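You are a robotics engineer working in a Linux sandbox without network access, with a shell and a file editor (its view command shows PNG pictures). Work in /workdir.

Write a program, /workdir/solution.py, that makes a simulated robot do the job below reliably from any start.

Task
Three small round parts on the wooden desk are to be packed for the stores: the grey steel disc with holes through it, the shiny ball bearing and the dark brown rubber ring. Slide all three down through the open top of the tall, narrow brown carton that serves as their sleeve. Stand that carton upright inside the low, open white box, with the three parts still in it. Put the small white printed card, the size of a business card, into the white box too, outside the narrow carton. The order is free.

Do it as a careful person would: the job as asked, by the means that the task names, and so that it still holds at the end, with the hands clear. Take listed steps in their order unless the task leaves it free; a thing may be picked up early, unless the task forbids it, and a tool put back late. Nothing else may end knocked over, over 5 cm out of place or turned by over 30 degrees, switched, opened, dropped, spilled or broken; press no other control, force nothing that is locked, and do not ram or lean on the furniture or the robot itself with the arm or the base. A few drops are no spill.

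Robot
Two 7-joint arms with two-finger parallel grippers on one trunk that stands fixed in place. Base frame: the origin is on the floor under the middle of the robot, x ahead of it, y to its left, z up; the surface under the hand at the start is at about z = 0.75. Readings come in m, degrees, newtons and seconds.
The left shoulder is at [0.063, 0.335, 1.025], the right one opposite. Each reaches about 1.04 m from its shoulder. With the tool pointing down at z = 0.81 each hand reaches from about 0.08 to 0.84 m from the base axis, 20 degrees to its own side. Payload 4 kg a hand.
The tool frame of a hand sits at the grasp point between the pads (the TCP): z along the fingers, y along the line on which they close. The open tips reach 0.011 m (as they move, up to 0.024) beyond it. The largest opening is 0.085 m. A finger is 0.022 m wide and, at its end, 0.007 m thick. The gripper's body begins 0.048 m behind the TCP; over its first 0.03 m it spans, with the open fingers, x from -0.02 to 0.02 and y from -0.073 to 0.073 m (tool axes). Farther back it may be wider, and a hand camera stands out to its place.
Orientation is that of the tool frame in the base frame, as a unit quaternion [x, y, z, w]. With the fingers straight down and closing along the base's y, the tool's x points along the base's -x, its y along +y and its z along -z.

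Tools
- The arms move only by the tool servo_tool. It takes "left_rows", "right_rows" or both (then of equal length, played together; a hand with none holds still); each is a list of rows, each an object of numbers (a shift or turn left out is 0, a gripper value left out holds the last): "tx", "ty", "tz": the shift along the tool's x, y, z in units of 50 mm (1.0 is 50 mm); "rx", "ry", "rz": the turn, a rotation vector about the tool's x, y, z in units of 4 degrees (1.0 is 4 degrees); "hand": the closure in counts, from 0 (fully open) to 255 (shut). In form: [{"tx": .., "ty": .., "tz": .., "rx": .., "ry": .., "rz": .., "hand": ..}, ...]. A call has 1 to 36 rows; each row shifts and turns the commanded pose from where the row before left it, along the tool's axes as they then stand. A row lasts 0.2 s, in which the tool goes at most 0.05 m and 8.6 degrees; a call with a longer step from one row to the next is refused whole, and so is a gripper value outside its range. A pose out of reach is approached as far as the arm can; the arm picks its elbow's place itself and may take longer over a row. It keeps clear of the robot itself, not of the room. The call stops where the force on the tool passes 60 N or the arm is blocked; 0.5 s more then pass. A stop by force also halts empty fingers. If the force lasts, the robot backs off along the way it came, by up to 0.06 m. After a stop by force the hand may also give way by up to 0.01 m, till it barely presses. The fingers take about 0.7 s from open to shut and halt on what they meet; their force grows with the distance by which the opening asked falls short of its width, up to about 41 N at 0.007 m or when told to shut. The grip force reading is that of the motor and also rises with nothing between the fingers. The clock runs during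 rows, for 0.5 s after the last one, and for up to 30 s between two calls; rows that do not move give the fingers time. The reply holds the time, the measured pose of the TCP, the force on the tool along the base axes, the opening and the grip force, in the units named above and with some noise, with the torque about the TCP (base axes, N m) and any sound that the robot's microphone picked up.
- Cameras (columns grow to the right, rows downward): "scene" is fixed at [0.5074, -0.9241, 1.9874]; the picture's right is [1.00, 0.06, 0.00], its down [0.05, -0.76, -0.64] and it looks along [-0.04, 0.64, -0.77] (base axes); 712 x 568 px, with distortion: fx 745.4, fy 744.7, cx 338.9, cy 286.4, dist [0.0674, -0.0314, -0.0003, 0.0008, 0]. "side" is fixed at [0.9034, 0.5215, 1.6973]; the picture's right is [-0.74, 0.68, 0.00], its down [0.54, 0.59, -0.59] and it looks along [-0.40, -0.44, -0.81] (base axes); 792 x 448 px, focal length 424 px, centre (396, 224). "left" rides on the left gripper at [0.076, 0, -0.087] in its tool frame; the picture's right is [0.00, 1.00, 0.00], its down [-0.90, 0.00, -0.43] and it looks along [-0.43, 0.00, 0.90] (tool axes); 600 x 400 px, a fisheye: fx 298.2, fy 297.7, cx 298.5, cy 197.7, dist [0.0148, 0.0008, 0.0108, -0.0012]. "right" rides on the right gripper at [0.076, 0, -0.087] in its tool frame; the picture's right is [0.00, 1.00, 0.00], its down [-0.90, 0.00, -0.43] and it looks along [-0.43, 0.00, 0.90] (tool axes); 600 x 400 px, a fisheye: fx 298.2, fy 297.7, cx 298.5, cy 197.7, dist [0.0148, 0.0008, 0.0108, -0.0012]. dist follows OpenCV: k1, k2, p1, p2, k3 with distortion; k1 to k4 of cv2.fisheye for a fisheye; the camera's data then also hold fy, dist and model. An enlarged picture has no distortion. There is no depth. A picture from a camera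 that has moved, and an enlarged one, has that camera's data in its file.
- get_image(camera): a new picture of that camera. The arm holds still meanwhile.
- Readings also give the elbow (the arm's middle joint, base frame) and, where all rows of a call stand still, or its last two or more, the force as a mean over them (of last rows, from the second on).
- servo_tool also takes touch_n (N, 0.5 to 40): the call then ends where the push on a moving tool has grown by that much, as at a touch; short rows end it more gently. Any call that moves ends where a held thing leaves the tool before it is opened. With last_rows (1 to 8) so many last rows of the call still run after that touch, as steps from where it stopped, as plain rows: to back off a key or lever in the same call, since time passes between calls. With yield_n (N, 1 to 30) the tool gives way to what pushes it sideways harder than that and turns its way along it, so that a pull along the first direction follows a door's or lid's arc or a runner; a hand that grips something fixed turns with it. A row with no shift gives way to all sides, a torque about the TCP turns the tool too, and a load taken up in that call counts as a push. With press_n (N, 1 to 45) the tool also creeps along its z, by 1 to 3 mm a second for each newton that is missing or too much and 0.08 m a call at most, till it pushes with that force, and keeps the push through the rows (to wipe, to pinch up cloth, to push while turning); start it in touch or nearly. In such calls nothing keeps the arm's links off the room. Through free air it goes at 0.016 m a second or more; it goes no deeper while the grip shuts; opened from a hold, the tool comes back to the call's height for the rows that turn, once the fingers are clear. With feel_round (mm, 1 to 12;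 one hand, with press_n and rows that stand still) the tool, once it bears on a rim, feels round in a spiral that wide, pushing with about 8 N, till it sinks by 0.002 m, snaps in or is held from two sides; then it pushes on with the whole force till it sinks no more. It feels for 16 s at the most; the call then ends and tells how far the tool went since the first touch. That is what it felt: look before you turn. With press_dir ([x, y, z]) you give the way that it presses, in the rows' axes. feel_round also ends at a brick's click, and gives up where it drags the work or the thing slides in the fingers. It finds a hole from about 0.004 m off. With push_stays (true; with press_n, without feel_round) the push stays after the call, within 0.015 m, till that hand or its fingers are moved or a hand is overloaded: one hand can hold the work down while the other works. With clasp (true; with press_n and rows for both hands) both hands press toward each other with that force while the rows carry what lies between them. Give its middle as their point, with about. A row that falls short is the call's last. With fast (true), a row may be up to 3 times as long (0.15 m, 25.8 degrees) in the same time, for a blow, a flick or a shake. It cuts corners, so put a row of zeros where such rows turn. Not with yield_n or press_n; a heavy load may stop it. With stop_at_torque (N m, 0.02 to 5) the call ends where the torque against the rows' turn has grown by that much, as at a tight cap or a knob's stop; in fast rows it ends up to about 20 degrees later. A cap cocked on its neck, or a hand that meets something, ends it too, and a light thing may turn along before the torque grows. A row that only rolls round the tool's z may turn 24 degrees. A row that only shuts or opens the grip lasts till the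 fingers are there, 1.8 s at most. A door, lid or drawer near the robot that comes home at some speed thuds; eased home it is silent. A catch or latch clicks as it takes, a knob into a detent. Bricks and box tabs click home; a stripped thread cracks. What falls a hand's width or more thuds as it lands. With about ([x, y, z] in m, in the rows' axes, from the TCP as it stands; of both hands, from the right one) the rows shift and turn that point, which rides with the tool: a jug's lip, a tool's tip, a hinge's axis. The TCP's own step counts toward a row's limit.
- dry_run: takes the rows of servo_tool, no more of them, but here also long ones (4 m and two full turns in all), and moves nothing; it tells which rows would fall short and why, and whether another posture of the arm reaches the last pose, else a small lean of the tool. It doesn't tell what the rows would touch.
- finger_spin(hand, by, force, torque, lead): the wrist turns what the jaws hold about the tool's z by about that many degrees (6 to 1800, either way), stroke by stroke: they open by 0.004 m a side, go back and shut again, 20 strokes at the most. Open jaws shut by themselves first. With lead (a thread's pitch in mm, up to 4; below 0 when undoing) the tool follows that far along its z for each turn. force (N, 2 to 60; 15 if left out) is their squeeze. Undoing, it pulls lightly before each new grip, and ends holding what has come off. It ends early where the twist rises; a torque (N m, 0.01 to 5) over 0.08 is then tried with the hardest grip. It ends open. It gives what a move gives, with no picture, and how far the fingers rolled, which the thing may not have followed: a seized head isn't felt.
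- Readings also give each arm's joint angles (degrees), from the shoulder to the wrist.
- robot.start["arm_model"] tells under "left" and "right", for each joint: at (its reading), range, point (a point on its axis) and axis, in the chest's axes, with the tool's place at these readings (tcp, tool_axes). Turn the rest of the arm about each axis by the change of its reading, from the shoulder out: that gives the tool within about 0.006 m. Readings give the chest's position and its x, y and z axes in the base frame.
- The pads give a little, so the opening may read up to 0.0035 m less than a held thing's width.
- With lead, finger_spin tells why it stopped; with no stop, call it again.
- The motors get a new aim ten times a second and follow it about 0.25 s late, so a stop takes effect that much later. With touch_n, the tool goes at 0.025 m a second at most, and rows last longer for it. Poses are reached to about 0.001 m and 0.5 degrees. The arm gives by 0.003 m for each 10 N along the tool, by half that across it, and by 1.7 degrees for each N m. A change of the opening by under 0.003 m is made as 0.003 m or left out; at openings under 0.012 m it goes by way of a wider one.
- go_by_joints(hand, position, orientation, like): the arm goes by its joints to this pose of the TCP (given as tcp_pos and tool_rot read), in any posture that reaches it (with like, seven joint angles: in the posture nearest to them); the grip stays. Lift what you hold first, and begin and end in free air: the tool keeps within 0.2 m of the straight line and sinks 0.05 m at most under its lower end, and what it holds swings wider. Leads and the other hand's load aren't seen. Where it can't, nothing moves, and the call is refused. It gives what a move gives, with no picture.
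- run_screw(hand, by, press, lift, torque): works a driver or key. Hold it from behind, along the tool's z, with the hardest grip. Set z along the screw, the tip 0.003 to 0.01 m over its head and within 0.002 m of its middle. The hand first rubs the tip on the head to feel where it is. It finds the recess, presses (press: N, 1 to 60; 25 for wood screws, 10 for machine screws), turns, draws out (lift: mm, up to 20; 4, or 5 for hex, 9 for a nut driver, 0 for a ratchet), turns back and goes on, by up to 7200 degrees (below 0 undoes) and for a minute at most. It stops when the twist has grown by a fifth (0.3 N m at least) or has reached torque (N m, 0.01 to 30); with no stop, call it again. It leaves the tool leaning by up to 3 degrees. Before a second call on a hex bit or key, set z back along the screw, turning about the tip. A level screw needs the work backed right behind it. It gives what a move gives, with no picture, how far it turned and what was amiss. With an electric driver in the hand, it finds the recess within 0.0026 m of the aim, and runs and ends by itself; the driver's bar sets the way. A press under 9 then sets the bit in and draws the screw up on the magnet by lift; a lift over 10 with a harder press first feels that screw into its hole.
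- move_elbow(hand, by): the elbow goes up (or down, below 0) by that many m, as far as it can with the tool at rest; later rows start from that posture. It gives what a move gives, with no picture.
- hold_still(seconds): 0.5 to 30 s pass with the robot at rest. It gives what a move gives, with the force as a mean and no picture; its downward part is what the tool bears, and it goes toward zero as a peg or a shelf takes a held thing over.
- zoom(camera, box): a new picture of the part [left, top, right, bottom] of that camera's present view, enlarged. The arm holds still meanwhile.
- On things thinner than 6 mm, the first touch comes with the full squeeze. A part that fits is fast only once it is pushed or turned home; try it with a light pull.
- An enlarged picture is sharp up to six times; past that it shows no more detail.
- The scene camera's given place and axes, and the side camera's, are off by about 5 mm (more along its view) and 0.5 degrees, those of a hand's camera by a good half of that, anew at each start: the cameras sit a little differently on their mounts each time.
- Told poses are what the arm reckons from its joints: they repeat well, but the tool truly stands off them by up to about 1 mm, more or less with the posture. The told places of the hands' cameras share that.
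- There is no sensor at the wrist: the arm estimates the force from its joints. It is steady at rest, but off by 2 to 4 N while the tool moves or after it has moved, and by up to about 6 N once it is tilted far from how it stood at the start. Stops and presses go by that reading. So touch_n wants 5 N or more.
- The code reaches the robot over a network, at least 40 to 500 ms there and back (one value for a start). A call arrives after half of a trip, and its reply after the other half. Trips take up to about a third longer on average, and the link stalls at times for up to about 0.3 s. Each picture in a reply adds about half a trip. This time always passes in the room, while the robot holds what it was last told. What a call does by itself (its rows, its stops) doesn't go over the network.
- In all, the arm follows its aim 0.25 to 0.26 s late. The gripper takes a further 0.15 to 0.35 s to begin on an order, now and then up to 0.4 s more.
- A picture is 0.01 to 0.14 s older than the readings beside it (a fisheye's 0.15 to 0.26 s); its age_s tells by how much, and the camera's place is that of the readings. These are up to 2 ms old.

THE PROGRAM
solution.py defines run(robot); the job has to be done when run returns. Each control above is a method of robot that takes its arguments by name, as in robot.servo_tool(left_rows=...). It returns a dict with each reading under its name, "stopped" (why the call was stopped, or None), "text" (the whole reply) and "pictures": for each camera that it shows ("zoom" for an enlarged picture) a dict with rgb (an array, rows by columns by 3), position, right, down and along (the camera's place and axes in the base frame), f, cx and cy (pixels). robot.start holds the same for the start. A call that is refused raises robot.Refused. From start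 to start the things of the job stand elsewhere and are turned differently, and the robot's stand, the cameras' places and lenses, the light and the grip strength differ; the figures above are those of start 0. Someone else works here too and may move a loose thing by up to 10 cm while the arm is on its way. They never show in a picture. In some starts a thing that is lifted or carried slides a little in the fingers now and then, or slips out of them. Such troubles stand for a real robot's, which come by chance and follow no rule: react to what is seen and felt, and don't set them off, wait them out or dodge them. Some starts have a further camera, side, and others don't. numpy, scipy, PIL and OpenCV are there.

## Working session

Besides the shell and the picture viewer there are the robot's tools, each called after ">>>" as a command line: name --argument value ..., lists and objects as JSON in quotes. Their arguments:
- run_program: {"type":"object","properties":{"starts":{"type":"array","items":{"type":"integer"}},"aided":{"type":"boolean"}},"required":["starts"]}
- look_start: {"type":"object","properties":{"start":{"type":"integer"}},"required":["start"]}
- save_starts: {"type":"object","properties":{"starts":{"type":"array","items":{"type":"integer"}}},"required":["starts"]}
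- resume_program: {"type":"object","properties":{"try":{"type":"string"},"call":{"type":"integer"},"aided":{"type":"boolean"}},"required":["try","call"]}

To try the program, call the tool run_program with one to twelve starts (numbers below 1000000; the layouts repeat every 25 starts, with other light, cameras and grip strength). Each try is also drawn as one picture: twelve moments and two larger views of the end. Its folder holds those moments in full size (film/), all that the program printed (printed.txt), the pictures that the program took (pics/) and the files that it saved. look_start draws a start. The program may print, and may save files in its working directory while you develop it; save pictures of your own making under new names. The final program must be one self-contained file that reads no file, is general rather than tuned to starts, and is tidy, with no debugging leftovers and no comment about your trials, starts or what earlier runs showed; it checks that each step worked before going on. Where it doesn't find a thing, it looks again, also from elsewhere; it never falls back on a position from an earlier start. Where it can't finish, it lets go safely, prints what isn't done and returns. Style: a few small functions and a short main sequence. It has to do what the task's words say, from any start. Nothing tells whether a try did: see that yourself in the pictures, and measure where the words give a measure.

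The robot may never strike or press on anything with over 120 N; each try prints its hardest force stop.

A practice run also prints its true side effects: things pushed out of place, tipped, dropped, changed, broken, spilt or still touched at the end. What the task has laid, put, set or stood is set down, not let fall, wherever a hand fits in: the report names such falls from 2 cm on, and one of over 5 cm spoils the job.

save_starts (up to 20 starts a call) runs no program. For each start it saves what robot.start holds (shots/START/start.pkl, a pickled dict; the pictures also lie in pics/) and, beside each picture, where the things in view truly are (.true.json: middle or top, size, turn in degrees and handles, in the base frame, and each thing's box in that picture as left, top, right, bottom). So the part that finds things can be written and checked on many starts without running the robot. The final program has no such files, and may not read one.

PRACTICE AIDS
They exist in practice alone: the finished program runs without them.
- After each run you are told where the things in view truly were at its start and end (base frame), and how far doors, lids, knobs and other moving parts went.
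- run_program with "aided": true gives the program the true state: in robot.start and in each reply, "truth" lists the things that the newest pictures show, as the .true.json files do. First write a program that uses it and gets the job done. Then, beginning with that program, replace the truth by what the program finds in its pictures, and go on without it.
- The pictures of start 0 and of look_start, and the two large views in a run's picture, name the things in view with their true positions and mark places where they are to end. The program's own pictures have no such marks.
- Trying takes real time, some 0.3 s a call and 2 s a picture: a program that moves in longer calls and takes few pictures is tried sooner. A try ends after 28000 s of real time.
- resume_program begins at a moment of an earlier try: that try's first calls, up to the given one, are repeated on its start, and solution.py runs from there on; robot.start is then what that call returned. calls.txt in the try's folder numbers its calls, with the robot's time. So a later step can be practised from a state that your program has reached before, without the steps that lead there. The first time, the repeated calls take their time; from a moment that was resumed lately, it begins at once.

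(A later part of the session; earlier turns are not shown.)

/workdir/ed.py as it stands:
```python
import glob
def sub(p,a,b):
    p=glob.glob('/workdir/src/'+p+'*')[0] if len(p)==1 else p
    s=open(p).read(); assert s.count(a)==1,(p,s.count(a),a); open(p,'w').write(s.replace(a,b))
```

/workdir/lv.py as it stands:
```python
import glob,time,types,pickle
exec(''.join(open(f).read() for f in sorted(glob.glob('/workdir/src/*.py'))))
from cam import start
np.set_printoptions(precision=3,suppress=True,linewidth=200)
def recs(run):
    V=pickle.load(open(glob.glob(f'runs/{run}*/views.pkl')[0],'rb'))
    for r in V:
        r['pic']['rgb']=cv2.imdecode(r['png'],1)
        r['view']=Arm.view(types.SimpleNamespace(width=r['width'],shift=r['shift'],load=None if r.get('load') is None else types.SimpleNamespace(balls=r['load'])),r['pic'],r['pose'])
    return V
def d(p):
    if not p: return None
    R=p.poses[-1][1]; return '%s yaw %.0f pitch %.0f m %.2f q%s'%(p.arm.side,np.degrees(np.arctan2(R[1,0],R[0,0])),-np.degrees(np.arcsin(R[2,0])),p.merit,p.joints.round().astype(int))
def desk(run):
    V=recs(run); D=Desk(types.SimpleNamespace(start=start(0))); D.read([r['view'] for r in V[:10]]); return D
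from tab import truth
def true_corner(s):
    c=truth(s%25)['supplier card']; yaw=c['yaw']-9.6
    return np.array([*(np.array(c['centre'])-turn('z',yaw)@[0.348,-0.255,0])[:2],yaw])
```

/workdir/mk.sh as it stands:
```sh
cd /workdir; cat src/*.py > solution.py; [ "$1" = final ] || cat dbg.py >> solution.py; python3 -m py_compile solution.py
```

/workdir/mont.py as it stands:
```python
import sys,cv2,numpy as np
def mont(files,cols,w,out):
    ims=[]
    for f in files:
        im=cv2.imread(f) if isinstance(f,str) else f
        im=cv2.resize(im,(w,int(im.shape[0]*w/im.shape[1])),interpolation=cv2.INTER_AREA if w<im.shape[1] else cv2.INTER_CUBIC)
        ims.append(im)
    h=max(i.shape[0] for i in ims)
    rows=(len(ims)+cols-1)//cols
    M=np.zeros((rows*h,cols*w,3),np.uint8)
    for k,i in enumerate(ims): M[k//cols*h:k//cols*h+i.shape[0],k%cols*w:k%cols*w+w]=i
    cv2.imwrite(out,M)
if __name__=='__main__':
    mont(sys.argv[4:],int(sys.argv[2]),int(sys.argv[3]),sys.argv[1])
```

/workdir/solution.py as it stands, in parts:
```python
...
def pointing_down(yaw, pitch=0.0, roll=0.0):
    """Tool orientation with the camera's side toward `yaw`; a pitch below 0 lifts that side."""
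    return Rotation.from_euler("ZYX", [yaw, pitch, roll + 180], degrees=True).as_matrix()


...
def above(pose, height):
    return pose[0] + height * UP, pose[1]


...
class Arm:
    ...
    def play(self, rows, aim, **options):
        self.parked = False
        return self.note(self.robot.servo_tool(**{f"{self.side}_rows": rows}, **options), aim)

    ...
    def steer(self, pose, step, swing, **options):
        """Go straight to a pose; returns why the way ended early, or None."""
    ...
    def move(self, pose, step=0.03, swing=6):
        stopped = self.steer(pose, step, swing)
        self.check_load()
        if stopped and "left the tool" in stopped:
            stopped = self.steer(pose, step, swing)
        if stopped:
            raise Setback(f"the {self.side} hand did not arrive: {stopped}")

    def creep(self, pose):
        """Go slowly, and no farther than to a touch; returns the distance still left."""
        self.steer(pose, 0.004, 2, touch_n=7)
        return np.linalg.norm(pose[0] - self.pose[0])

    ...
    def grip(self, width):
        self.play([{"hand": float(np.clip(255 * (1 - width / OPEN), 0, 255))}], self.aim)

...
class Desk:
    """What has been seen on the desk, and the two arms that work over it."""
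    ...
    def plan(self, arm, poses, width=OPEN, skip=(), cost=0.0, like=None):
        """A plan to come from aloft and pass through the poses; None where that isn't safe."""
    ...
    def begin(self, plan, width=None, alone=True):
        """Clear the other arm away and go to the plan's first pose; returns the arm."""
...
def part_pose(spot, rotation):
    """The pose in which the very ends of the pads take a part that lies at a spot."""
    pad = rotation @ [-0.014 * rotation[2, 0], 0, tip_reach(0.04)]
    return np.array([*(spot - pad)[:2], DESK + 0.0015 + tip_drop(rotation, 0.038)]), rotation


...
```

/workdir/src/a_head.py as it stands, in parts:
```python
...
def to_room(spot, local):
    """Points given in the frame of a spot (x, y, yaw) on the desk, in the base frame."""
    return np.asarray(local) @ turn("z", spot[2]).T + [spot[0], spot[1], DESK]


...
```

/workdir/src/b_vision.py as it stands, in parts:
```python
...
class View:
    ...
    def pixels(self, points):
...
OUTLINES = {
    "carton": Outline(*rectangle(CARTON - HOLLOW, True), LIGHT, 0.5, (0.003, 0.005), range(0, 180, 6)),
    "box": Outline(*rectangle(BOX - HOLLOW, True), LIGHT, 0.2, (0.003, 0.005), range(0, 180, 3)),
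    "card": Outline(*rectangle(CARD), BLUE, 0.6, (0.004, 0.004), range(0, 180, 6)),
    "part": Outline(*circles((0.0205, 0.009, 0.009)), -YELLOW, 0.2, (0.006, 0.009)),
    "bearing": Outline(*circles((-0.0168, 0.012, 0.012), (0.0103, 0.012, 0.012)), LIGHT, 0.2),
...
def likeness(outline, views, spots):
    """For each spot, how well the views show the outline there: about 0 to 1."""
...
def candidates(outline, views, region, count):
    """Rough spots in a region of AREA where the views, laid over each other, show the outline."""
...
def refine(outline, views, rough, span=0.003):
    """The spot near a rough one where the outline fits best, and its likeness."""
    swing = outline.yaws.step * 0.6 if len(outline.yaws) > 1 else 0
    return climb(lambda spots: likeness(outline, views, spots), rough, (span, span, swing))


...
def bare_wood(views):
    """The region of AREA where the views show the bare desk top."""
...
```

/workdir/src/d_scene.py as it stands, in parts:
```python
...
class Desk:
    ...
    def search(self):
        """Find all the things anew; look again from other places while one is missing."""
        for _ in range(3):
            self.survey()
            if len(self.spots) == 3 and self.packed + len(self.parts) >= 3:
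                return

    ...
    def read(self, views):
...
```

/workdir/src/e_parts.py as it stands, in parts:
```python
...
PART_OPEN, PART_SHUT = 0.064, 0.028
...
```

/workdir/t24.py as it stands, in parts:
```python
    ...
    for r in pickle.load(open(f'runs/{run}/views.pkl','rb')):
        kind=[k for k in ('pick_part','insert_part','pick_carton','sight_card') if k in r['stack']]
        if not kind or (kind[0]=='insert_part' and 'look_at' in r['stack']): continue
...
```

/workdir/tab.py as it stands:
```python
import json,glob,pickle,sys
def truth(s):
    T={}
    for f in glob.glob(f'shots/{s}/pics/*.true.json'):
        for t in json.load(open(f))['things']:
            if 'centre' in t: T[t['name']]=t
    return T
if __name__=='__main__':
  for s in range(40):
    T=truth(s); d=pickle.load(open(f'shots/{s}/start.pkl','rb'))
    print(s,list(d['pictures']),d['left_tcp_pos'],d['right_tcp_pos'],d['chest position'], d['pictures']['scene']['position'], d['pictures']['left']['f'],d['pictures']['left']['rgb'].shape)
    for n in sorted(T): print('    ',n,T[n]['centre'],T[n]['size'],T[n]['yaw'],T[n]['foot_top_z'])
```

```bash
cd /workdir && grep -l " dz " runs/*/printed.txt | while read f; do echo $f; cut -c1-170 $f; done; cat > t27.py <<'E'
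from lv import *
from mont import mont
IM=[]
for run in ('026_start111','024_start100','023_start89','025_start105','023_start68','025_start97'):
    for r in recs(run):
        if 'insert_part' in r['stack'] and r['width']<0.033:
            im=cv2.resize(r['pic']['rgb'][150:310,200:400,::-1],None,fx=2.5,fy=2.5,interpolation=cv2.INTER_CUBIC); im=(255*(im/255.)**.6).astype(np.uint8)
            cv2.putText(im,'%s %.4f'%(run,r['width']),(10,25),0,0.7,(0,255,0),2); IM.append(im); break
mont(IM,3,450,'v/a.jpg')
E
python3 t27.py
```

```text
runs/013_start54/printed.txt
0 1.5 0 35 dz -0.3 0.5 (0.0353, 3.6, 2.8)  0.0353 2.3 [ 0.3 -0.1 19.8] 0
0 0.3 0 35 dz -1.0 0.9 (0.036, 2.2, 2.6)  0.036 2.5 [ 0.2  0.5 18.6] 0
0 0.3 0 28 dz -1.4 1.9 (0.0295, 8.0, 3.3)  0.0292 6.5 [ 0.  -0.1 19.7] 0
0 0.3 0 20 dz -1.3 1.8 (0.0252, 16.8, 3.6)  0.0248 16.0 [ 0.1 -0.2 19.3] 0
10 0.3 0 35 dz -1.5 1.4 (0.0346, 2.9, 3.7)  0.0338 2.8 [ 0.3  0.1 20.8] 0
10 0.3 4 35 dz -1.6 1.3 (0.0367, 2.0, 5.3)  the held thing left the  0.0356 2.5 [ 3.1 -0.1 19.4] 0
20 0.3 0 35 dz -0.1 1.0 (0.0356, 2.6, 3.4)  0.0356 2.2 [-0.4 -0.4 23.9] 0
20 0.3 5 35 dz 0.3 1.0 (0.0353, 3.3, 5.5)  0.0349 2.9 [ 5.3 -0.2 22. ] 0
20 0.3 5 39 dz 0.7 0.4 (0.0396, 1.5, 1.5)  0.0392 1.1 [ 5.1  0.2 23.6] 0
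20 0.3 5 28 dz 0.4 1.0 (0.0299, 6.5, 4.5)  0.0299 5.7 [ 4.3 -0.1 22.6] 0
30 0.3 6 35 dz 0.1 0.4 (0.0356, 2.3, 1.2)  0.0356 2.0 [ 4.9 -0.5 21.8] 0
30 0.3 8 35 dz 0.3 0.7 (0.0356, 2.7, 3.1)  0.0356 1.9 [ 6.7  0.2 22.2] 0
-20 0.3 -6 35 dz 1.0 0.2 (0.0356, 2.4, 0.9)  0.0356 2.6 [-6.1  0.4 21.4] 0
20 -1 5 35 dz 0.7 1.0 (0.0349, 3.2, 2.5)  0.0349 2.2 [ 3.4 -0.2 21. ] 0
```

View /workdir/v/a.jpg

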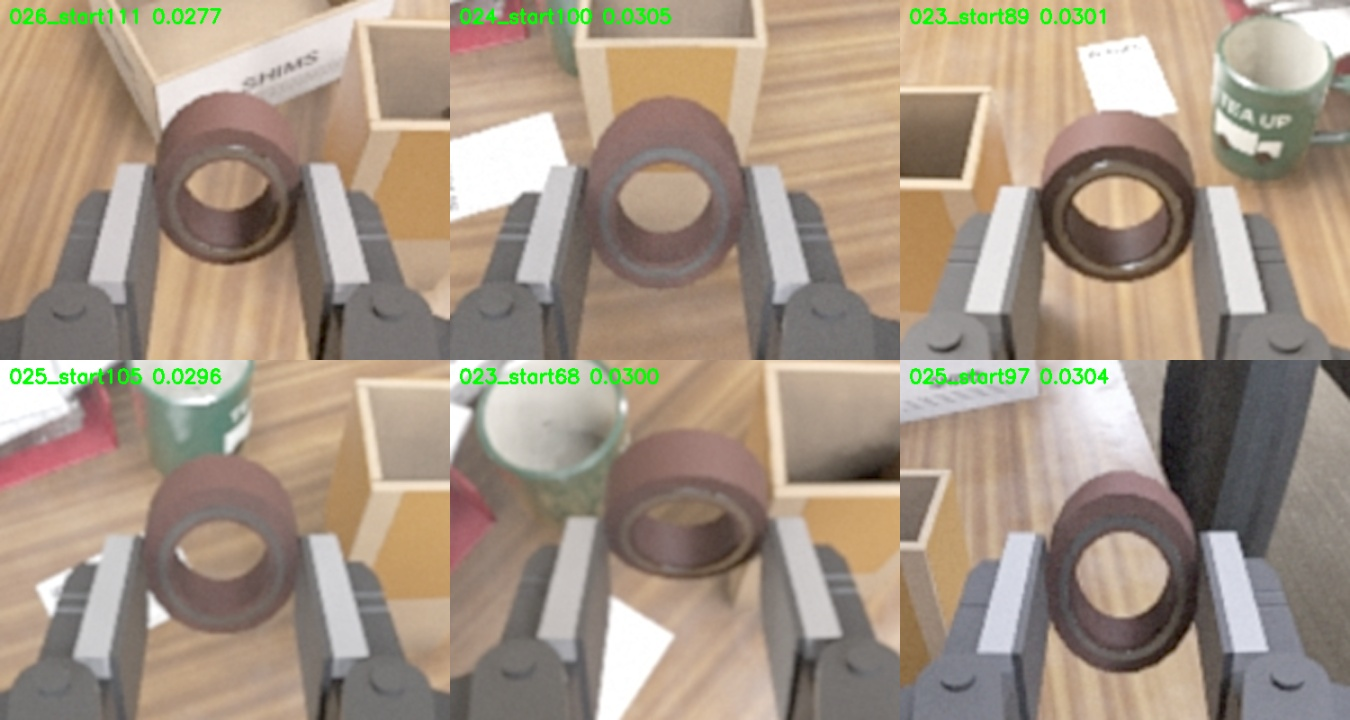

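```bash
cd /workdir && for r in 025_start105 023_start89 019_start80 024_start95 026_start110; do echo $r; grep -m1 -A5 "near part.*seal" runs/$r/log.txt | tail -4 | cut -c1-150; done
cat > x3.py <<'E'


def run(robot):
    np.set_printoptions(precision=1,suppress=True)
    desk=Desk(robot); arm=desk.right
    def tr():
        r=arm.play([{}],arm.aim); return [t for t in r['truth'] if t['name']=='oil seal'][0]
    first=True
    for clear in (0,1.5,3,4.5):
        for w in (33,28,24,20,15):
            out=[]
            for pitch in (10,20,10):
                t=tr(); R=pointing_down(0,pitch); pose=above(part_pose(np.array(t['centre']),R),(clear-1.5)/1000)
                if first: desk.begin(desk.plan(arm,[above(pose,.03)])); first=False
                arm.grip(0.064); arm.move(above(pose,0.025)); arm.creep(pose)
                arm.grip(w/1000); arm.steer(above(pose,0.015),0.015,3)
                arm.play([{'tx':.4},{'tx':-.4},{'ty':.4},{'ty':-.4}],arm.aim); t=tr()
                z=((t['centre']-arm.pose[0])@arm.pose[1]*1000)[2]
                out.append('LOST' if z>30 else '%.1f/%.0fN z%.1f t%d'%(arm.width*1000,arm.squeeze,z,t['tilt']))
                arm.steer(above(pose,0.002),0.01,3); arm.steer(above(pose,0.002),0.01,3); arm.grip(0.064); arm.steer(above(pose,0.025),0.01,3)
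            print(clear,w,' | '.join(out))
E
cat src/[a-g]*.py x3.py > solution.py
```

```text
025_start105
[42 75s]    . servo right 7 [0.6144, -0.0683, 0.7757] f [-0.2, 0.7, 1.3] w 0.064 0.1 q [  22   52    0   79   -9   42 -136] 
[43 76s]    . servo right 1 [0.6147, -0.0686, 0.7776] f [-0.3, 0.8, 3.3] w 0.0296 10.3 q [  22   52    0   79   -9   42 -136] 
[44 78s]    . servo right 4 [0.6144, -0.0649, 0.8311] f [-0.3, -0.1, -0.1] w 0.0296 9.1 q [  23   47    1   76   -9   48 -137] 
[44 78s]       TRUTH oil seal [0.615, -0.063, 0.805] yaw -74.0 tilt 5  in right tool [ 2.7  0.5 26. ]
023_start89
[68 154s]    . servo right 7 [0.5928, -0.1291, 0.7758] f [-0.7, -0.1, 2.6] w 0.0639 0.1 q [ 24  48   0  89  10  36 134] 
[69 156s]    . servo right 1 [0.5929, -0.1293, 0.777] f [-0.3, -0.5, 3.8] w 0.0304 6.9 q [ 24  47   0  89  10  36 134] 
[70 158s]    . servo right 4 [0.5936, -0.1289, 0.8305] f [-0.9, 0.5, 0.0] w 0.0301 6.5 q [ 24  42   0  87   8  43 136] 
[70 158s]       TRUTH oil seal [0.596, -0.13, 0.804] yaw 120.0 tilt 4  in right tool [ 2.  -0.5 26.6]
019_start80
[42 74s]    . servo right 7 [0.6142, -0.0684, 0.7754] f [0.1, 0.7, -0.8] w 0.0639 0.2 q [  22   52   -1   78   -8   42 -136] 
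[43 76s]    . servo right 1 [0.6147, -0.068, 0.7769] f [-0.5, 0.2, 1.6] w 0.0279 14.7 q [  22   52   -1   78   -8   42 -136] 
[44 77s]    . servo right 4 [0.6123, -0.0666, 0.8104] f [0.0, 0.4, -1.4] w 0.0285 0.0 q [  22   49    0   78   -8   46 -137] 
[44 77s] STOPPED stopped in row 3 (right hand): the held thing left the tool; the commanded pose is now the measured one
024_start95
[43 107s]    . servo left 7 [0.5803, 0.0494, 0.7762] f [-1.4, -1.2, 0.7] w 0.0643 0.1 q [  25   49    0   85   -9   38 -139] 
[44 109s]    . servo left 1 [0.5804, 0.0492, 0.7766] f [-0.9, -0.5, 3.0] w 0.0283 9.2 q [  25   49    0   85   -9   38 -139] 
[45 112s]    . servo left 4 [0.5786, 0.0506, 0.8305] f [-0.9, -0.4, 0.0] w 0.0245 19.7 q [  26   44    1   83   -9   45 -140] 
[45 112s]       TRUTH oil seal [0.579, 0.049, 0.808] yaw -164.0 tilt 1  in left tool [ 2.3 -0.5 22.4]
026_start110
[43 103s]    . servo left 7 [0.7632, 0.0036, 0.777] f [0.5, -1.6, 1.4] w 0.0644 0.1 q [  20   70    0   40  -16   56 -133] 
[44 106s]    . servo left 1 [0.7632, 0.0036, 0.7784] f [1.2, -0.8, 4.0] w 0.0304 7.6 q [  20   69    0   40  -16   56 -132] 
[45 107s]    . servo left 4 [0.76, 0.003, 0.832] f [-0.6, -1.9, 0.3] w 0.03 7.2 q [  20   66    1   38  -16   61 -134] 
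[45 107s]       TRUTH oil seal [0.762, 0.0, 0.808] yaw 136.0 tilt 0  in left tool [ 4.8  0.2 23.8]
```

>>> run_program --starts '[54,29]' --aided true

```text
start 54: the program ran to its end; ended at 885 s after 665 calls; force stops 0; side effects: none; picture: runs/027_start54/film.png
truly, at the start (base frame, m): threading die middle [0.644, 0.199, 0.757], turned -35.0 degrees; narrow carton middle [0.662, -0.068, 0.835], turned 176.0 degrees; ball bearing middle [0.432, 0.079, 0.756], turned 1.0 degrees; oil seal middle [0.497, -0.111, 0.754], turned -70.0 degrees; small white box top [0.632, -0.331, 0.754], turned 105.0 degrees; supplier card middle [0.725, 0.288, 0.75], turned 11.0 degrees; small white box middle [0.632, -0.331, 0.785], turned 105.0 degrees
truly, at the end (base frame, m): threading die middle [0.644, 0.199, 0.757], turned -35.0 degrees; narrow carton middle [0.672, -0.073, 0.835], turned -168.0 degrees; ball bearing middle [0.432, 0.079, 0.756], turned 1.0 degrees; oil seal middle [0.495, -0.132, 0.754], turned -75.0 degrees; small white box top [0.632, -0.331, 0.754], turned 105.0 degrees; supplier card middle [0.725, 0.288, 0.75], turned 11.0 degrees; small white box middle [0.632, -0.331, 0.785], turned 105.0 degrees; desk chair seat middle [0.423, -0.241, 0.599], turned to -0.0 degrees (shut -170.0, open 170.0)
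truly, parts that move: desk chair seat turns from -170 (shut) to 170 (open) degrees: -0 at the start, -0 to -0 on the way, -0 at the end
0 33 LOST | 33.8/3N z20.6 t0 | 33.8/3N z20.5 t0
0 28 29.5/6N z20.7 t0 | 28.1/0N z29.5 t0 | 29.5/6N z21.0 t0
0 24 26.6/11N z21.6 t0 | 26.6/11N z22.7 t0 | 26.6/10N z21.3 t0
0 20 24.8/16N z20.6 t0 | 24.8/16N z23.3 t0 | 24.8/17N z21.4 t0
0 15 24.1/21N z23.2 t1 | 23.8/21N z22.2 t0 | 24.1/20N z20.8 t0
1.5 33 33.1/3N z20.4 t0 | 33.8/3N z20.1 t0 | 32.4/4N z22.5 t0
1.5 28 29.5/6N z23.9 t0 | 29.9/6N z26.2 t1 | 29.9/6N z24.3 t1
1.5 24 26.6/11N z24.2 t0 | 26.6/11N z24.5 t0 | 26.6/11N z23.5 t0
1.5 20 24.8/16N z23.9 t0 | 24.8/16N z21.0 t0 | 24.8/16N z21.0 t0
1.5 15 24.1/20N z21.7 t0 | 24.1/21N z22.0 t0 | 23.8/21N z21.9 t0
3 33 33.8/3N z22.4 t0 | 33.8/3N z22.8 t0 | 33.8/3N z22.6 t1
3 28 LOST | 29.5/7N z24.1 t0 | 29.5/6N z25.3 t1
3 24 26.6/10N z23.8 t0 | 26.6/11N z24.0 t1 | 26.6/12N z24.1 t0
3 20 24.8/16N z24.8 t1 | 25.2/16N z24.3 t0 | 24.8/16N z25.3 t0
3 15 24.1/21N z24.6 t0 | 24.1/21N z25.6 t0 | 24.1/21N z26.0 t1
4.5 33 34.6/3N z27.0 t0 | 32.0/5N z27.0 t0 | 33.1/4N z22.1 t0
4.5 28 29.9/6N z27.4 t3 | 29.5/7N z26.5 t0 | LOST
4.5 24 LOST | LOST | LOST
4.5 20 LOST | 25.2/16N z26.5 t1 | 25.2/17N z24.5 t0
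4.5 15 24.1/20N z24.5 t0 | 23.8/21N z25.7 t0 | 24.1/20N z25.5 t1

start 29: the program ran to its end; ended at 809 s after 666 calls; force stops 0; side effects: none; picture: runs/027_start29/film.png
truly, at the start (base frame, m): threading die middle [0.644, 0.199, 0.757], turned -35.0 degrees; narrow carton middle [0.662, -0.068, 0.835], turned 176.0 degrees; ball bearing middle [0.432, 0.079, 0.756], turned 1.0 degrees; oil seal middle [0.497, -0.111, 0.754], turned -70.0 degrees; small white box top [0.632, -0.331, 0.754], turned 105.0 degrees; supplier card middle [0.725, 0.288, 0.75], turned 11.0 degrees; small white box middle [0.632, -0.331, 0.785], turned 105.0 degrees
truly, at the end (base frame, m): threading die middle [0.644, 0.199, 0.757], turned -35.0 degrees; narrow carton middle [0.667, -0.07, 0.835], turned -177.0 degrees; ball bearing middle [0.432, 0.079, 0.756], turned 1.0 degrees; oil seal middle [0.464, -0.202, 0.754], turned -75.0 degrees; small white box top [0.632, -0.331, 0.754], turned 105.0 degrees; supplier card middle [0.725, 0.288, 0.75], turned 11.0 degrees; small white box middle [0.632, -0.331, 0.785], turned 105.0 degrees; desk chair seat middle [0.423, -0.241, 0.599], turned to -0.0 degrees (shut -170.0, open 170.0)
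truly, parts that move: desk chair seat turns from -170 (shut) to 170 (open) degrees: -0 at the start, -0 to -0 on the way, -0 at the end
0 33 33.6/4N z21.0 t0 | 32.8/5N z22.5 t0 | 33.6/4N z20.6 t0
0 28 LOST | 29.2/8N z22.0 t0 | 29.6/8N z21.7 t0
0 24 26.4/14N z21.8 t0 | 26.4/13N z22.4 t0 | 26.4/14N z22.0 t0
0 20 24.0/22N z22.2 t0 | 24.4/22N z21.7 t0 | 24.4/22N z22.3 t0
0 15 22.0/39N z23.0 t0 | 22.4/39N z23.1 t0 | 22.0/39N z22.4 t0
1.5 33 33.6/3N z23.5 t0 | 33.6/4N z25.3 t0 | 32.8/5N z23.2 t0
1.5 28 29.6/8N z23.3 t0 | 29.2/8N z23.3 t0 | 29.6/7N z22.7 t0
1.5 24 26.0/14N z23.9 t0 | 26.4/14N z23.7 t1 | 26.4/13N z23.1 t0
1.5 20 24.0/23N z25.0 t0 | 24.0/22N z21.9 t0 | 24.0/23N z20.9 t0
1.5 15 22.4/39N z21.1 t0 | 22.4/39N z22.5 t0 | 22.4/38N z22.1 t0
3 33 34.0/4N z22.5 t0 | 33.6/4N z23.4 t0 | 33.6/4N z22.5 t0
3 28 29.6/8N z23.3 t0 | 29.2/9N z23.4 t0 | 29.6/8N z24.0 t0
3 24 26.4/13N z24.2 t0 | 26.4/13N z25.2 t0 | 26.4/14N z23.6 t0
3 20 24.0/22N z24.9 t0 | 24.0/22N z25.1 t0 | 24.0/22N z24.1 t0
3 15 22.4/39N z25.6 t0 | 22.0/40N z22.5 t0 | 22.4/39N z25.3 t0
4.5 33 33.6/4N z25.2 t0 | 33.6/3N z25.5 t0 | 32.8/5N z26.0 t0
4.5 28 30.0/7N z27.1 t1 | 29.6/8N z27.2 t3 | LOST
4.5 24 26.4/14N z25.7 t1 | 26.4/14N z26.6 t0 | 26.4/14N z25.0 t1
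4.5 20 24.0/22N z26.4 t0 | 24.4/21N z26.5 t0 | 24.4/22N z25.7 t1
4.5 15 22.4/39N z26.8 t0 | 22.4/39N z26.4 t0 | 22.4/38N z26.6 t1
```

```bash
cd /workdir && python3 - <<'E'
from ed import sub
sub('e','PART_OPEN, PART_SHUT = 0.064, 0.028\n','PART_OPEN, PART_SHUT = 0.064, 0.018     # the rubber ring only holds fast when it is well squashed\n')
E
bash mk.sh
```

```text
(no output)
```

>>> run_program --starts '[113,114,115,116,117,118,119,120,121,122,123,124]' --aided true

```text
start 113: the program ran to its end; ended at 626 s after 314 calls; force stops 0; side effects: none; picture: runs/028_start113/film.png
truly, at the start (base frame, m): threading die middle [0.448, -0.02, 0.757], turned 123.0 degrees; narrow carton middle [0.532, 0.055, 0.835], turned -25.0 degrees; ball bearing middle [0.703, -0.113, 0.756], turned 32.0 degrees; oil seal middle [0.595, 0.226, 0.754], turned 2.0 degrees; small white box top [0.515, -0.283, 0.754], turned 171.0 degrees; supplier card middle [0.698, 0.297, 0.75], turned 12.0 degrees; small white box middle [0.515, -0.283, 0.785], turned 171.0 degrees
truly, at the end (base frame, m): threading die middle [0.508, -0.316, 0.796], turned 73.0 degrees; narrow carton middle [0.509, -0.317, 0.839], turned -98.0 degrees; ball bearing middle [0.51, -0.318, 0.764], turned 52.0 degrees; oil seal middle [0.508, -0.317, 0.784], turned 158.0 degrees; small white box top [0.515, -0.283, 0.754], turned 171.0 degrees; supplier card middle [0.518, -0.244, 0.754], turned 82.0 degrees; small white box middle [0.515, -0.283, 0.785], turned 171.0 degrees
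truly, parts that move: desk chair seat turns from -170 (shut) to 170 (open) degrees: -0 at the start, -0 to -0 on the way, -0 at the end; far pedestal top drawer slides from 0 (shut) to 400 (open) mm: 20 at the start, 20 to 20 on the way, 20 at the end
Looking again: the desk's corner is not in sight
Done.

start 114: the program ran to its end; ended at 560 s after 280 calls; force stops 0; side effects: none; picture: runs/028_start114/film.png
truly, at the start (base frame, m): threading die middle [0.588, 0.088, 0.757], turned 46.0 degrees; narrow carton middle [0.693, -0.011, 0.835], turned -93.0 degrees; ball bearing middle [0.728, -0.2, 0.756], turned -44.0 degrees; oil seal middle [0.596, -0.128, 0.754], turned 116.0 degrees; small white box top [0.67, -0.398, 0.754], turned -69.0 degrees; supplier card middle [0.794, 0.232, 0.75], turned 11.0 degrees; small white box middle [0.67, -0.398, 0.785], turned -69.0 degrees
truly, at the end (base frame, m): threading die middle [0.656, -0.414, 0.776], turned 111.0 degrees; narrow carton middle [0.64, -0.409, 0.839], turned -159.0 degrees; ball bearing middle [0.649, -0.393, 0.807], turned -69.0 degrees; oil seal middle [0.633, -0.412, 0.779], turned 121.0 degrees; small white box top [0.67, -0.398, 0.754], turned -69.0 degrees; supplier card middle [0.697, -0.38, 0.754], turned 21.0 degrees; small white box middle [0.67, -0.398, 0.785], turned -69.0 degrees
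truly, parts that move: far pedestal top drawer slides from 0 (shut) to 400 (open) mm: 20 at the start, 20 to 20 on the way, 20 at the end; desk chair seat turns from -170 (shut) to 170 (open) degrees: -0 at the start, -0 to -0 on the way, -0 at the end
Done.

start 115: the program ran to its end; ended at 528 s after 281 calls; force stops 0; side effects: none; picture: runs/028_start115/film.png
truly, at the start (base frame, m): threading die middle [0.511, 0.153, 0.757], turned 48.0 degrees; narrow carton middle [0.643, 0.068, 0.835], turned -125.0 degrees; ball bearing middle [0.53, 0.017, 0.756], turned 43.0 degrees; oil seal middle [0.674, -0.053, 0.754], turned 43.0 degrees; small white box top [0.535, -0.276, 0.754], turned -2.0 degrees; supplier card middle [0.774, 0.223, 0.75], turned 7.0 degrees; small white box middle [0.535, -0.276, 0.785], turned -2.0 degrees
truly, at the end (base frame, m): threading die middle [0.532, -0.319, 0.777], turned -1.0 degrees; narrow carton middle [0.534, -0.307, 0.839], turned -92.0 degrees; ball bearing middle [0.532, -0.294, 0.777], turned 2.0 degrees; oil seal middle [0.54, -0.309, 0.814], turned -57.0 degrees; small white box top [0.535, -0.276, 0.754], turned -2.0 degrees; supplier card middle [0.532, -0.241, 0.754], turned 88.0 degrees; small white box middle [0.535, -0.276, 0.785], turned -2.0 degrees
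truly, parts that move: far pedestal top drawer slides from 0 (shut) to 400 (open) mm: 20 at the start, 20 to 20 on the way, 20 at the end; desk chair seat turns from -170 (shut) to 170 (open) degrees: -0 at the start, -0 to -0 on the way, -0 at the end
Done.

start 116: the program ran to its end; ended at 535 s after 271 calls; force stops 0; side effects: none; picture: runs/028_start116/film.png
truly, at the start (base frame, m): threading die middle [0.471, 0.126, 0.757], turned 40.0 degrees; narrow carton middle [0.633, 0.056, 0.835], turned 76.0 degrees; ball bearing middle [0.56, -0.04, 0.756], turned 164.0 degrees; oil seal middle [0.586, -0.262, 0.754], turned 43.0 degrees; small white box top [0.432, -0.129, 0.754], turned -176.0 degrees; supplier card middle [0.743, 0.236, 0.75], turned 6.0 degrees; small white box middle [0.432, -0.129, 0.785], turned -176.0 degrees
truly, at the end (base frame, m): threading die middle [0.435, -0.174, 0.788], turned 168.0 degrees; narrow carton middle [0.433, -0.161, 0.839], turned 93.0 degrees; ball bearing middle [0.422, -0.159, 0.799], turned -119.0 degrees; oil seal middle [0.44, -0.16, 0.773], turned -6.0 degrees; small white box top [0.432, -0.129, 0.754], turned -176.0 degrees; supplier card middle [0.42, -0.094, 0.754], turned 94.0 degrees; small white box middle [0.432, -0.129, 0.785], turned -176.0 degrees
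truly, parts that move: desk chair seat turns from -170 (shut) to 170 (open) degrees: -0 at the start, -0 to -0 on the way, -0 at the end; far pedestal top drawer slides from 0 (shut) to 400 (open) mm: 20 at the start, 20 to 20 on the way, 20 at the end
Done.

start 117: the program ran to its end; ended at 484 s after 265 calls; force stops 0; side effects: none; picture: runs/028_start117/film.png
truly, at the start (base frame, m): threading die middle [0.628, 0.099, 0.757], turned 71.0 degrees; narrow carton middle [0.779, 0.057, 0.835], turned -10.0 degrees; ball bearing middle [0.462, 0.127, 0.756], turned -171.0 degrees; oil seal middle [0.737, 0.14, 0.754], turned 174.0 degrees; small white box top [0.58, -0.133, 0.754], turned -142.0 degrees; supplier card middle [0.75, 0.269, 0.75], turned 15.0 degrees; small white box middle [0.58, -0.133, 0.785], turned -142.0 degrees
truly, at the end (base frame, m): threading die middle [0.544, -0.106, 0.776], turned 43.0 degrees; narrow carton middle [0.56, -0.107, 0.839], turned -52.0 degrees; ball bearing middle [0.571, -0.103, 0.778], turned -144.0 degrees; oil seal middle [0.555, -0.116, 0.813], turned -142.0 degrees; small white box top [0.58, -0.134, 0.754], turned -142.0 degrees; supplier card middle [0.594, -0.167, 0.754], turned -52.0 degrees; small white box middle [0.58, -0.134, 0.785], turned -142.0 degrees
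truly, parts that move: far pedestal top drawer slides from 0 (shut) to 400 (open) mm: 20 at the start, 20 to 20 on the way, 20 at the end; far pedestal middle drawer slides from 0 (shut) to 400 (open) mm: 0 at the start, 0 to 0 on the way, 0 at the end; desk chair seat turns from -170 (shut) to 170 (open) degrees: -0 at the start, -0 to -0 on the way, -0 at the end
Done.

start 118: the program ran to its end; ended at 701 s after 319 calls; force stops 0; side effects: none; picture: runs/028_start118/film.png
truly, at the start (base frame, m): threading die middle [0.494, 0.053, 0.757], turned 74.0 degrees; narrow carton middle [0.712, 0.075, 0.835], turned 126.0 degrees; ball bearing middle [0.531, -0.013, 0.756], turned 113.0 degrees; oil seal middle [0.759, -0.168, 0.754], turned -27.0 degrees; small white box top [0.503, -0.177, 0.754], turned 4.0 degrees; supplier card middle [0.765, 0.186, 0.75], turned 6.0 degrees; small white box middle [0.503, -0.177, 0.785], turned 4.0 degrees
truly, at the end (base frame, m): threading die middle [0.507, -0.208, 0.765], turned 63.0 degrees; narrow carton middle [0.506, -0.21, 0.839], turned 94.0 degrees; ball bearing middle [0.497, -0.211, 0.778], turned 157.0 degrees; oil seal middle [0.511, -0.209, 0.788], turned 50.0 degrees; small white box top [0.503, -0.177, 0.754], turned 4.0 degrees; supplier card middle [0.498, -0.139, 0.754], turned 94.0 degrees; small white box middle [0.503, -0.177, 0.785], turned 4.0 degrees
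truly, parts that move: far pedestal top drawer slides from 0 (shut) to 400 (open) mm: 20 at the start, 20 to 20 on the way, 20 at the end; desk chair seat turns from -170 (shut) to 170 (open) degrees: -0 at the start, -0 to -0 on the way, -0 at the end
Looking again: the carton is not in the left hand
Done.

start 119: the program ran to its end; ended at 578 s after 278 calls; force stops 0; side effects: none; picture: runs/028_start119/film.png
truly, at the start (base frame, m): threading die middle [0.679, 0.004, 0.757], turned 72.0 degrees; narrow carton middle [0.796, 0.037, 0.835], turned -120.0 degrees; ball bearing middle [0.566, -0.061, 0.756], turned -131.0 degrees; oil seal middle [0.806, -0.114, 0.754], turned -12.0 degrees; small white box top [0.601, -0.24, 0.754], turned -26.0 degrees; supplier card middle [0.776, 0.263, 0.75], turned 10.0 degrees; small white box middle [0.601, -0.24, 0.785], turned -26.0 degrees
truly, at the end (base frame, m): threading die middle [0.581, -0.259, 0.778], turned -20.0 degrees; narrow carton middle [0.588, -0.27, 0.839], turned -118.0 degrees; ball bearing middle [0.58, -0.283, 0.777], turned 152.0 degrees; oil seal middle [0.58, -0.266, 0.801], turned -73.0 degrees; small white box top [0.601, -0.24, 0.754], turned -26.0 degrees; supplier card middle [0.612, -0.206, 0.754], turned 64.0 degrees; small white box middle [0.601, -0.24, 0.785], turned -26.0 degrees
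truly, parts that move: desk chair seat turns from -170 (shut) to 170 (open) degrees: -0 at the start, -0 to -0 on the way, -0 at the end; far pedestal top drawer slides from 0 (shut) to 400 (open) mm: 20 at the start, 20 to 20 on the way, 20 at the end
Done.

start 120: the program ran to its end; ended at 637 s after 334 calls; force stops 0; side effects: none; picture: runs/028_start120/film.png
truly, at the start (base frame, m): threading die middle [0.463, 0.003, 0.757], turned 128.0 degrees; narrow carton middle [0.567, -0.072, 0.835], turned -163.0 degrees; ball bearing middle [0.702, -0.174, 0.756], turned 12.0 degrees; oil seal middle [0.58, 0.048, 0.754], turned -158.0 degrees; small white box top [0.573, -0.362, 0.754], turned -44.0 degrees; supplier card middle [0.672, 0.143, 0.75], turned 14.0 degrees; small white box middle [0.573, -0.362, 0.785], turned -44.0 degrees
truly, at the end (base frame, m): threading die middle [0.545, -0.375, 0.786], turned 141.0 degrees; narrow carton middle [0.551, -0.386, 0.839], turned -134.0 degrees; ball bearing middle [0.548, -0.387, 0.798], turned -51.0 degrees; oil seal middle [0.55, -0.385, 0.771], turned 87.0 degrees; small white box top [0.573, -0.362, 0.754], turned -44.0 degrees; supplier card middle [0.592, -0.329, 0.754], turned 46.0 degrees; small white box middle [0.573, -0.362, 0.785], turned -44.0 degrees
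truly, parts that move: far pedestal top drawer slides from 0 (shut) to 400 (open) mm: 20 at the start, 20 to 20 on the way, 20 at the end; desk chair seat turns from -170 (shut) to 170 (open) degrees: -0 at the start, -0 to -0 on the way, -0 at the end
Looking again: the card is not where it was expected
Done.

start 121: the program ran to its end; ended at 895 s after 423 calls; force stops 0; side effects: none; picture: runs/028_start121/film.png
truly, at the start (base frame, m): threading die middle [0.591, 0.064, 0.757], turned -113.0 degrees; narrow carton middle [0.473, 0.16, 0.835], turned -179.0 degrees; ball bearing middle [0.696, 0.093, 0.756], turned -131.0 degrees; oil seal middle [0.715, -0.241, 0.754], turned -83.0 degrees; small white box top [0.554, -0.198, 0.754], turned -89.0 degrees; supplier card middle [0.724, 0.236, 0.75], turned 12.0 degrees; small white box middle [0.554, -0.198, 0.785], turned -89.0 degrees
truly, at the end (base frame, m): threading die middle [0.522, -0.21, 0.776], turned 92.0 degrees; narrow carton middle [0.521, -0.198, 0.839], turned -178.0 degrees; ball bearing middle [0.51, -0.187, 0.806], turned -99.0 degrees; oil seal middle [0.521, -0.207, 0.831], turned 108.0 degrees; small white box top [0.554, -0.198, 0.754], turned -89.0 degrees; supplier card middle [0.588, -0.189, 0.754], turned -179.0 degrees; small white box middle [0.554, -0.198, 0.785], turned -89.0 degrees
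truly, parts that move: far pedestal top drawer slides from 0 (shut) to 400 (open) mm: 20 at the start, 20 to 20 on the way, 20 at the end; desk chair seat turns from -170 (shut) to 170 (open) degrees: -0 at the start, -0 to -0 on the way, -0 at the end
Looking again: the card is not in the right hand
Done.

start 122: the program ran to its end; ended at 636 s after 301 calls; force stops 0; side effects: none; picture: runs/028_start122/film.png
truly, at the start (base frame, m): threading die middle [0.751, -0.03, 0.757], turned 173.0 degrees; narrow carton middle [0.624, 0.089, 0.835], turned -99.0 degrees; ball bearing middle [0.712, 0.051, 0.756], turned -171.0 degrees; oil seal middle [0.72, 0.181, 0.754], turned -176.0 degrees; small white box top [0.632, -0.332, 0.754], turned -79.0 degrees; supplier card middle [0.785, 0.261, 0.75], turned 11.0 degrees; small white box middle [0.632, -0.332, 0.785], turned -79.0 degrees
truly, at the end (base frame, m): threading die middle [0.595, -0.342, 0.777], turned 107.0 degrees; narrow carton middle [0.6, -0.337, 0.839], turned -168.0 degrees; ball bearing middle [0.594, -0.315, 0.777], turned 11.0 degrees; oil seal middle [0.619, -0.343, 0.779], turned 102.0 degrees; small white box top [0.632, -0.332, 0.754], turned -79.0 degrees; supplier card middle [0.667, -0.315, 0.754], turned 11.0 degrees; small white box middle [0.632, -0.332, 0.785], turned -79.0 degrees
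truly, parts that move: far pedestal top drawer slides from 0 (shut) to 400 (open) mm: 20 at the start, 20 to 20 on the way, 20 at the end; desk chair seat turns from -170 (shut) to 170 (open) degrees: -0 at the start, -0 to -0 on the way, -0 at the end
Done.

start 123: the program ran to its end; ended at 546 s after 275 calls; force stops 0; side effects: none; picture: runs/028_start123/film.png
truly, at the start (base frame, m): threading die middle [0.488, 0.02, 0.757], turned -88.0 degrees; narrow carton middle [0.651, 0.156, 0.835], turned -167.0 degrees; ball bearing middle [0.488, 0.137, 0.756], turned 63.0 degrees; oil seal middle [0.766, 0.082, 0.754], turned 83.0 degrees; small white box top [0.512, -0.088, 0.754], turned 84.0 degrees; supplier card middle [0.74, 0.274, 0.75], turned 11.0 degrees; small white box middle [0.512, -0.088, 0.785], turned 84.0 degrees
truly, at the end (base frame, m): threading die middle [0.48, -0.068, 0.805], turned -127.0 degrees; narrow carton middle [0.48, -0.084, 0.839], turned 175.0 degrees; ball bearing middle [0.475, -0.095, 0.777], turned 81.0 degrees; oil seal middle [0.493, -0.094, 0.78], turned 69.0 degrees; small white box top [0.512, -0.088, 0.754], turned 84.0 degrees; supplier card middle [0.545, -0.101, 0.754], turned -5.0 degrees; small white box middle [0.512, -0.088, 0.785], turned 84.0 degrees
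truly, parts that move: far pedestal top drawer slides from 0 (shut) to 400 (open) mm: 20 at the start, 20 to 20 on the way, 20 at the end; desk chair seat turns from -170 (shut) to 170 (open) degrees: -0 at the start, -0 to -0 on the way, -0 at the end
Done.

start 124: the program ran to its end; ended at 577 s after 280 calls; force stops 0; side effects: none; picture: runs/028_start124/film.png
truly, at the start (base frame, m): threading die middle [0.623, -0.137, 0.757], turned 80.0 degrees; narrow carton middle [0.683, 0.034, 0.835], turned 131.0 degrees; ball bearing middle [0.506, -0.313, 0.756], turned 114.0 degrees; oil seal middle [0.641, -0.056, 0.754], turned 55.0 degrees; small white box top [0.706, -0.282, 0.754], turned -10.0 degrees; supplier card middle [0.764, 0.151, 0.75], turned 4.0 degrees; small white box middle [0.706, -0.282, 0.785], turned -10.0 degrees
truly, at the end (base frame, m): threading die middle [0.711, -0.315, 0.803], turned 119.0 degrees; narrow carton middle [0.699, -0.314, 0.839], turned 80.0 degrees; ball bearing middle [0.69, -0.307, 0.778], turned 5.0 degrees; oil seal middle [0.701, -0.33, 0.78], turned -11.0 degrees; small white box top [0.706, -0.282, 0.754], turned -10.0 degrees; supplier card middle [0.708, -0.244, 0.754], turned 80.0 degrees; small white box middle [0.706, -0.282, 0.785], turned -10.0 degrees
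truly, parts that move: desk chair seat turns from -170 (shut) to 170 (open) degrees: -0 at the start, -0 to -0 on the way, -0 at the end; far pedestal top drawer slides from 0 (shut) to 400 (open) mm: 20 at the start, 20 to 20 on the way, 20 at the end
Done.
```

```bash
cd /workdir && grep "FIND corner" runs/02[3-8]_*/log.txt | sed 's/.*start//; s/.log.*corner 10//' | sed 's/\[[^]]*\]//g' | tr '\n' ';'; echo; grep -B12 -A3 "SETBACK" runs/028_start118/log.txt | grep -v "TRUTH [tbo]" | cut -c1-160; echo; grep -B9 "SETBACK" runs/028_start120/log.txt | cut -c1-160; echo;  grep -B7 "SETBACK" runs/028_start121/log.txt | cut -c1-160; cat > t28.py <<'E'
from lv import *
from mont import mont
V=recs('028_start113'); views=[r['view'] for r in V[:10]]; c=true_corner(113); O=OUTLINES['corner']
print(c,refine(O,views,c),[likeness(O,[v],c[None]).round(2)[0] for v in views]); wood=bare_wood(views)
print([(np.round(k,3),refine(O,views,k)[1].round(2)) for k in candidates(O,views,ndimage.binary_dilation(wood,iterations=25),4)])
IM=[]
for r in (V[0],V[1]):
    im=r['pic']['rgb'][...,::-1].copy()
    for p in r['view'].pixels(to_room(c,O.points.reshape(-1,3))): cv2.circle(im,(int(p[0]),int(p[1])),1,(0,255,0))
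    IM.append(im)
import re
k=int(re.search(r'\[(\d+) \d+s\] SETBACK',open('runs/028_start120/log.txt').read())[1])
IM+=[r['pic']['rgb'][...,::-1] for r in recs('028_start120') if r['call']==k]
mont(IM,3,500,'v/a.jpg')
E
python3 t28.py
```

```text
68  0.67 ;76  0.75 ;77  0.68 ;83  0.61 ;84  0.73 ;85  0.71 ;86  0.75 ;87  0.67 ;88  0.69 ;89  0.70 ;91  0.72 ;92  0.72 ;100  0.65 ;101  0.69 ;102  0.67 ;103  0.71 ;104  0.74 ;93  0.71 ;94  0.78 ;95  0.73 ;96  0.70 ;97  0.78 | 0.54 ;98  0.70 ;99  0.77 ;105  0.73 ;106  0.71 ;107  0.66 ;108  0.59 ;109  0.73 ;97  0.78 ;109  0.71 ;110  0.69 ;111  0.73 ;112  0.71 ;113 ;113  0.70 ;114  0.71 ;115  0.66 ;116  0.61 ;117  0.72 ;118  0.66 ;119  0.75 ;120  0.77 ;121  0.70 ;122  0.78 ;123  0.74 ;124  0.74 ;
[223 518s]    . servo left 4 [0.7402, 0.0418, 0.9578] f [2.3, 0.8, 0.5] w 0.0853 0.1 q [ 35  59   3  34  26  78 -75] 
[224 522s]    . servo left 13 [0.7407, 0.0422, 0.9074] f [-0.3, -0.1, 1.4] w 0.0853 0.1 q [ 35  60   4  40  27  71 -78] 
[225 524s]    . servo left 1 [0.7407, 0.0422, 0.9078] f [-0.4, 0.7, 1.0] w 0.0572 0.1 q [ 35  60   4  41  27  70 -78] 
[226 525s]    . servo left 1 [0.7407, 0.0422, 0.9077] f [-0.4, 0.7, 1.0] w 0.0533 0.0 q [ 35  60   4  41  27  70 -78] 
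[227 527s]    . servo left 1 [0.7409, 0.0419, 0.9079] f [-0.4, 0.6, 1.2] w 0.0504 0.3 q [ 35  60   4  41  27  70 -78] 
[228 528s]    . servo left 1 [0.741, 0.0416, 0.908] f [-0.5, 0.9, 1.2] w 0.0499 8.1 q [ 35  60   4  41  27  70 -78] 
[229 530s]    . servo left 7 [0.7403, 0.0417, 0.9687] f [1.4, -1.6, -0.5] w 0.0473 0.1 q [ 35  59   3  32  25  80 -73] 
[229 530s] STOPPED stopped in row 5 (left hand): the held thing left the tool; the commanded pose is now the measured one
[229 530s]       TRUTH narrow carton [0.745, 0.044, 0.835] yaw 127.0 tilt 0 
[229 530s] SETBACK the carton is not in the left hand
[230 532s]    . servo left 6 [0.6726, 0.0891, 1.1194] f [1.0, -0.2, 1.1] w 0.0473 0.0 q [ 35  42   4  39  25  88 -68] 
[230 532s] > survey
[231 538s]    . go_by left 0 [0.35, 0.6495, 1.1503] f [1.9, 0.9, -0.1] w 0.0473 0.0 q [-50   9   1  78  -4  83  20] 

[150 284s]    . servo left 1 [0.4109, 0.3188, 1.1197] f [-1.1, 1.9, -1.2] w 0.0155 0.1 q [  4   5   2  88   0  87 -34] 
[151 287s]    . servo left 10 [0.411, 0.3181, 0.8446] f [-1.0, 0.7, -1.1] w 0.0155 0.1 q [  3  24   2 121  -1  36 -32] 
[152 291s]    . servo left 16 [0.4107, 0.3186, 0.7807] f [-2.1, 0.5, -0.3] w 0.0155 0.0 q [  2  33   0 124  -1  23 -33] 
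[152 291s]       TRUTH supplier card [0.36, 0.297, 0.75] yaw 33.0 tilt 0  in left tool [-54.4  -8.9  30.7]
[155 295s]    . servo left 12 [0.4102, 0.3188, 1.1194] f [-2.2, 0.7, 0.0] w 0.0155 0.0 q [  3   5   1  88   0  87 -34] 
[156 300s]    . go_by left 0 [0.3685, 0.282, 1.1202] f [-2.1, 2.0, -0.8] w 0.0155 0.0 q [  68    8   42   92   20   94 -116] 
[157 302s]    . servo left 1 [0.3686, 0.2822, 1.1202] f [-2.1, 2.1, -0.8] w 0.0851 0.1 q [  68    8   42   92   20   94 -116] 
[158 304s]    . servo left 9 [0.369, 0.2833, 0.8775] f [-1.5, 1.6, -0.9] w 0.0851 0.1 q [  60   29   39  120   10   49 -121] 
[160 305s] FIND card 1 
[160 305s] SETBACK the card is not where it was expected

[203 426s] LOWWAY card []
[204 428s]    . servo right 7 [0.588, 0.1852, 1.1201] f [-1.0, 0.2, 1.3] w 0.0009 26.3 q [  50   38    1   49   15   62 -118] 
[204 428s]       TRUTH supplier card [0.602, 0.2, 1.093] yaw 25.0 tilt 55  in right tool [-7.5  0.1 33.1]
[204 428s] REFUSED go_by_joints it found no way there; nothing moved [-26.  23. -69.  85.  41.  66.  44.]
[205 432s]    . go_by right 0 [0.6301, 0.0273, 1.1143] f [1.2, 0.1, -0.3] w 0.0 24.5 q [ 26  36 -20  49  20  74 -56] thud
[205 432s] HEARD thud
[205 432s] STOPPED stopped (right hand): the held thing left the tool; the commanded pose is now the measured one
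[205 432s] SETBACK the card is not in the right hand
[0.34  0.537 2.4  ] (array([0.341, 0.536, 2.288]), np.float64(0.639106837904366)) [np.float64(0.46), np.float64(0.0), np.float64(0.0), np.float64(0.68), np.float64(0.71), np.float64(0.0), np.float64(0.0), np.float64(0.0), np.float64(0.15), np.float64(0.2)]
[(array([0.352, 0.14 , 3.   ]), np.float64(0.19)), (array([0.354, 0.092, 3.   ]), np.float64(0.15)), (array([0.35 , 0.168, 3.   ]), np.float64(0.18)), (array([0.354, 0.114, 3.   ]), np.float64(0.13))]
```

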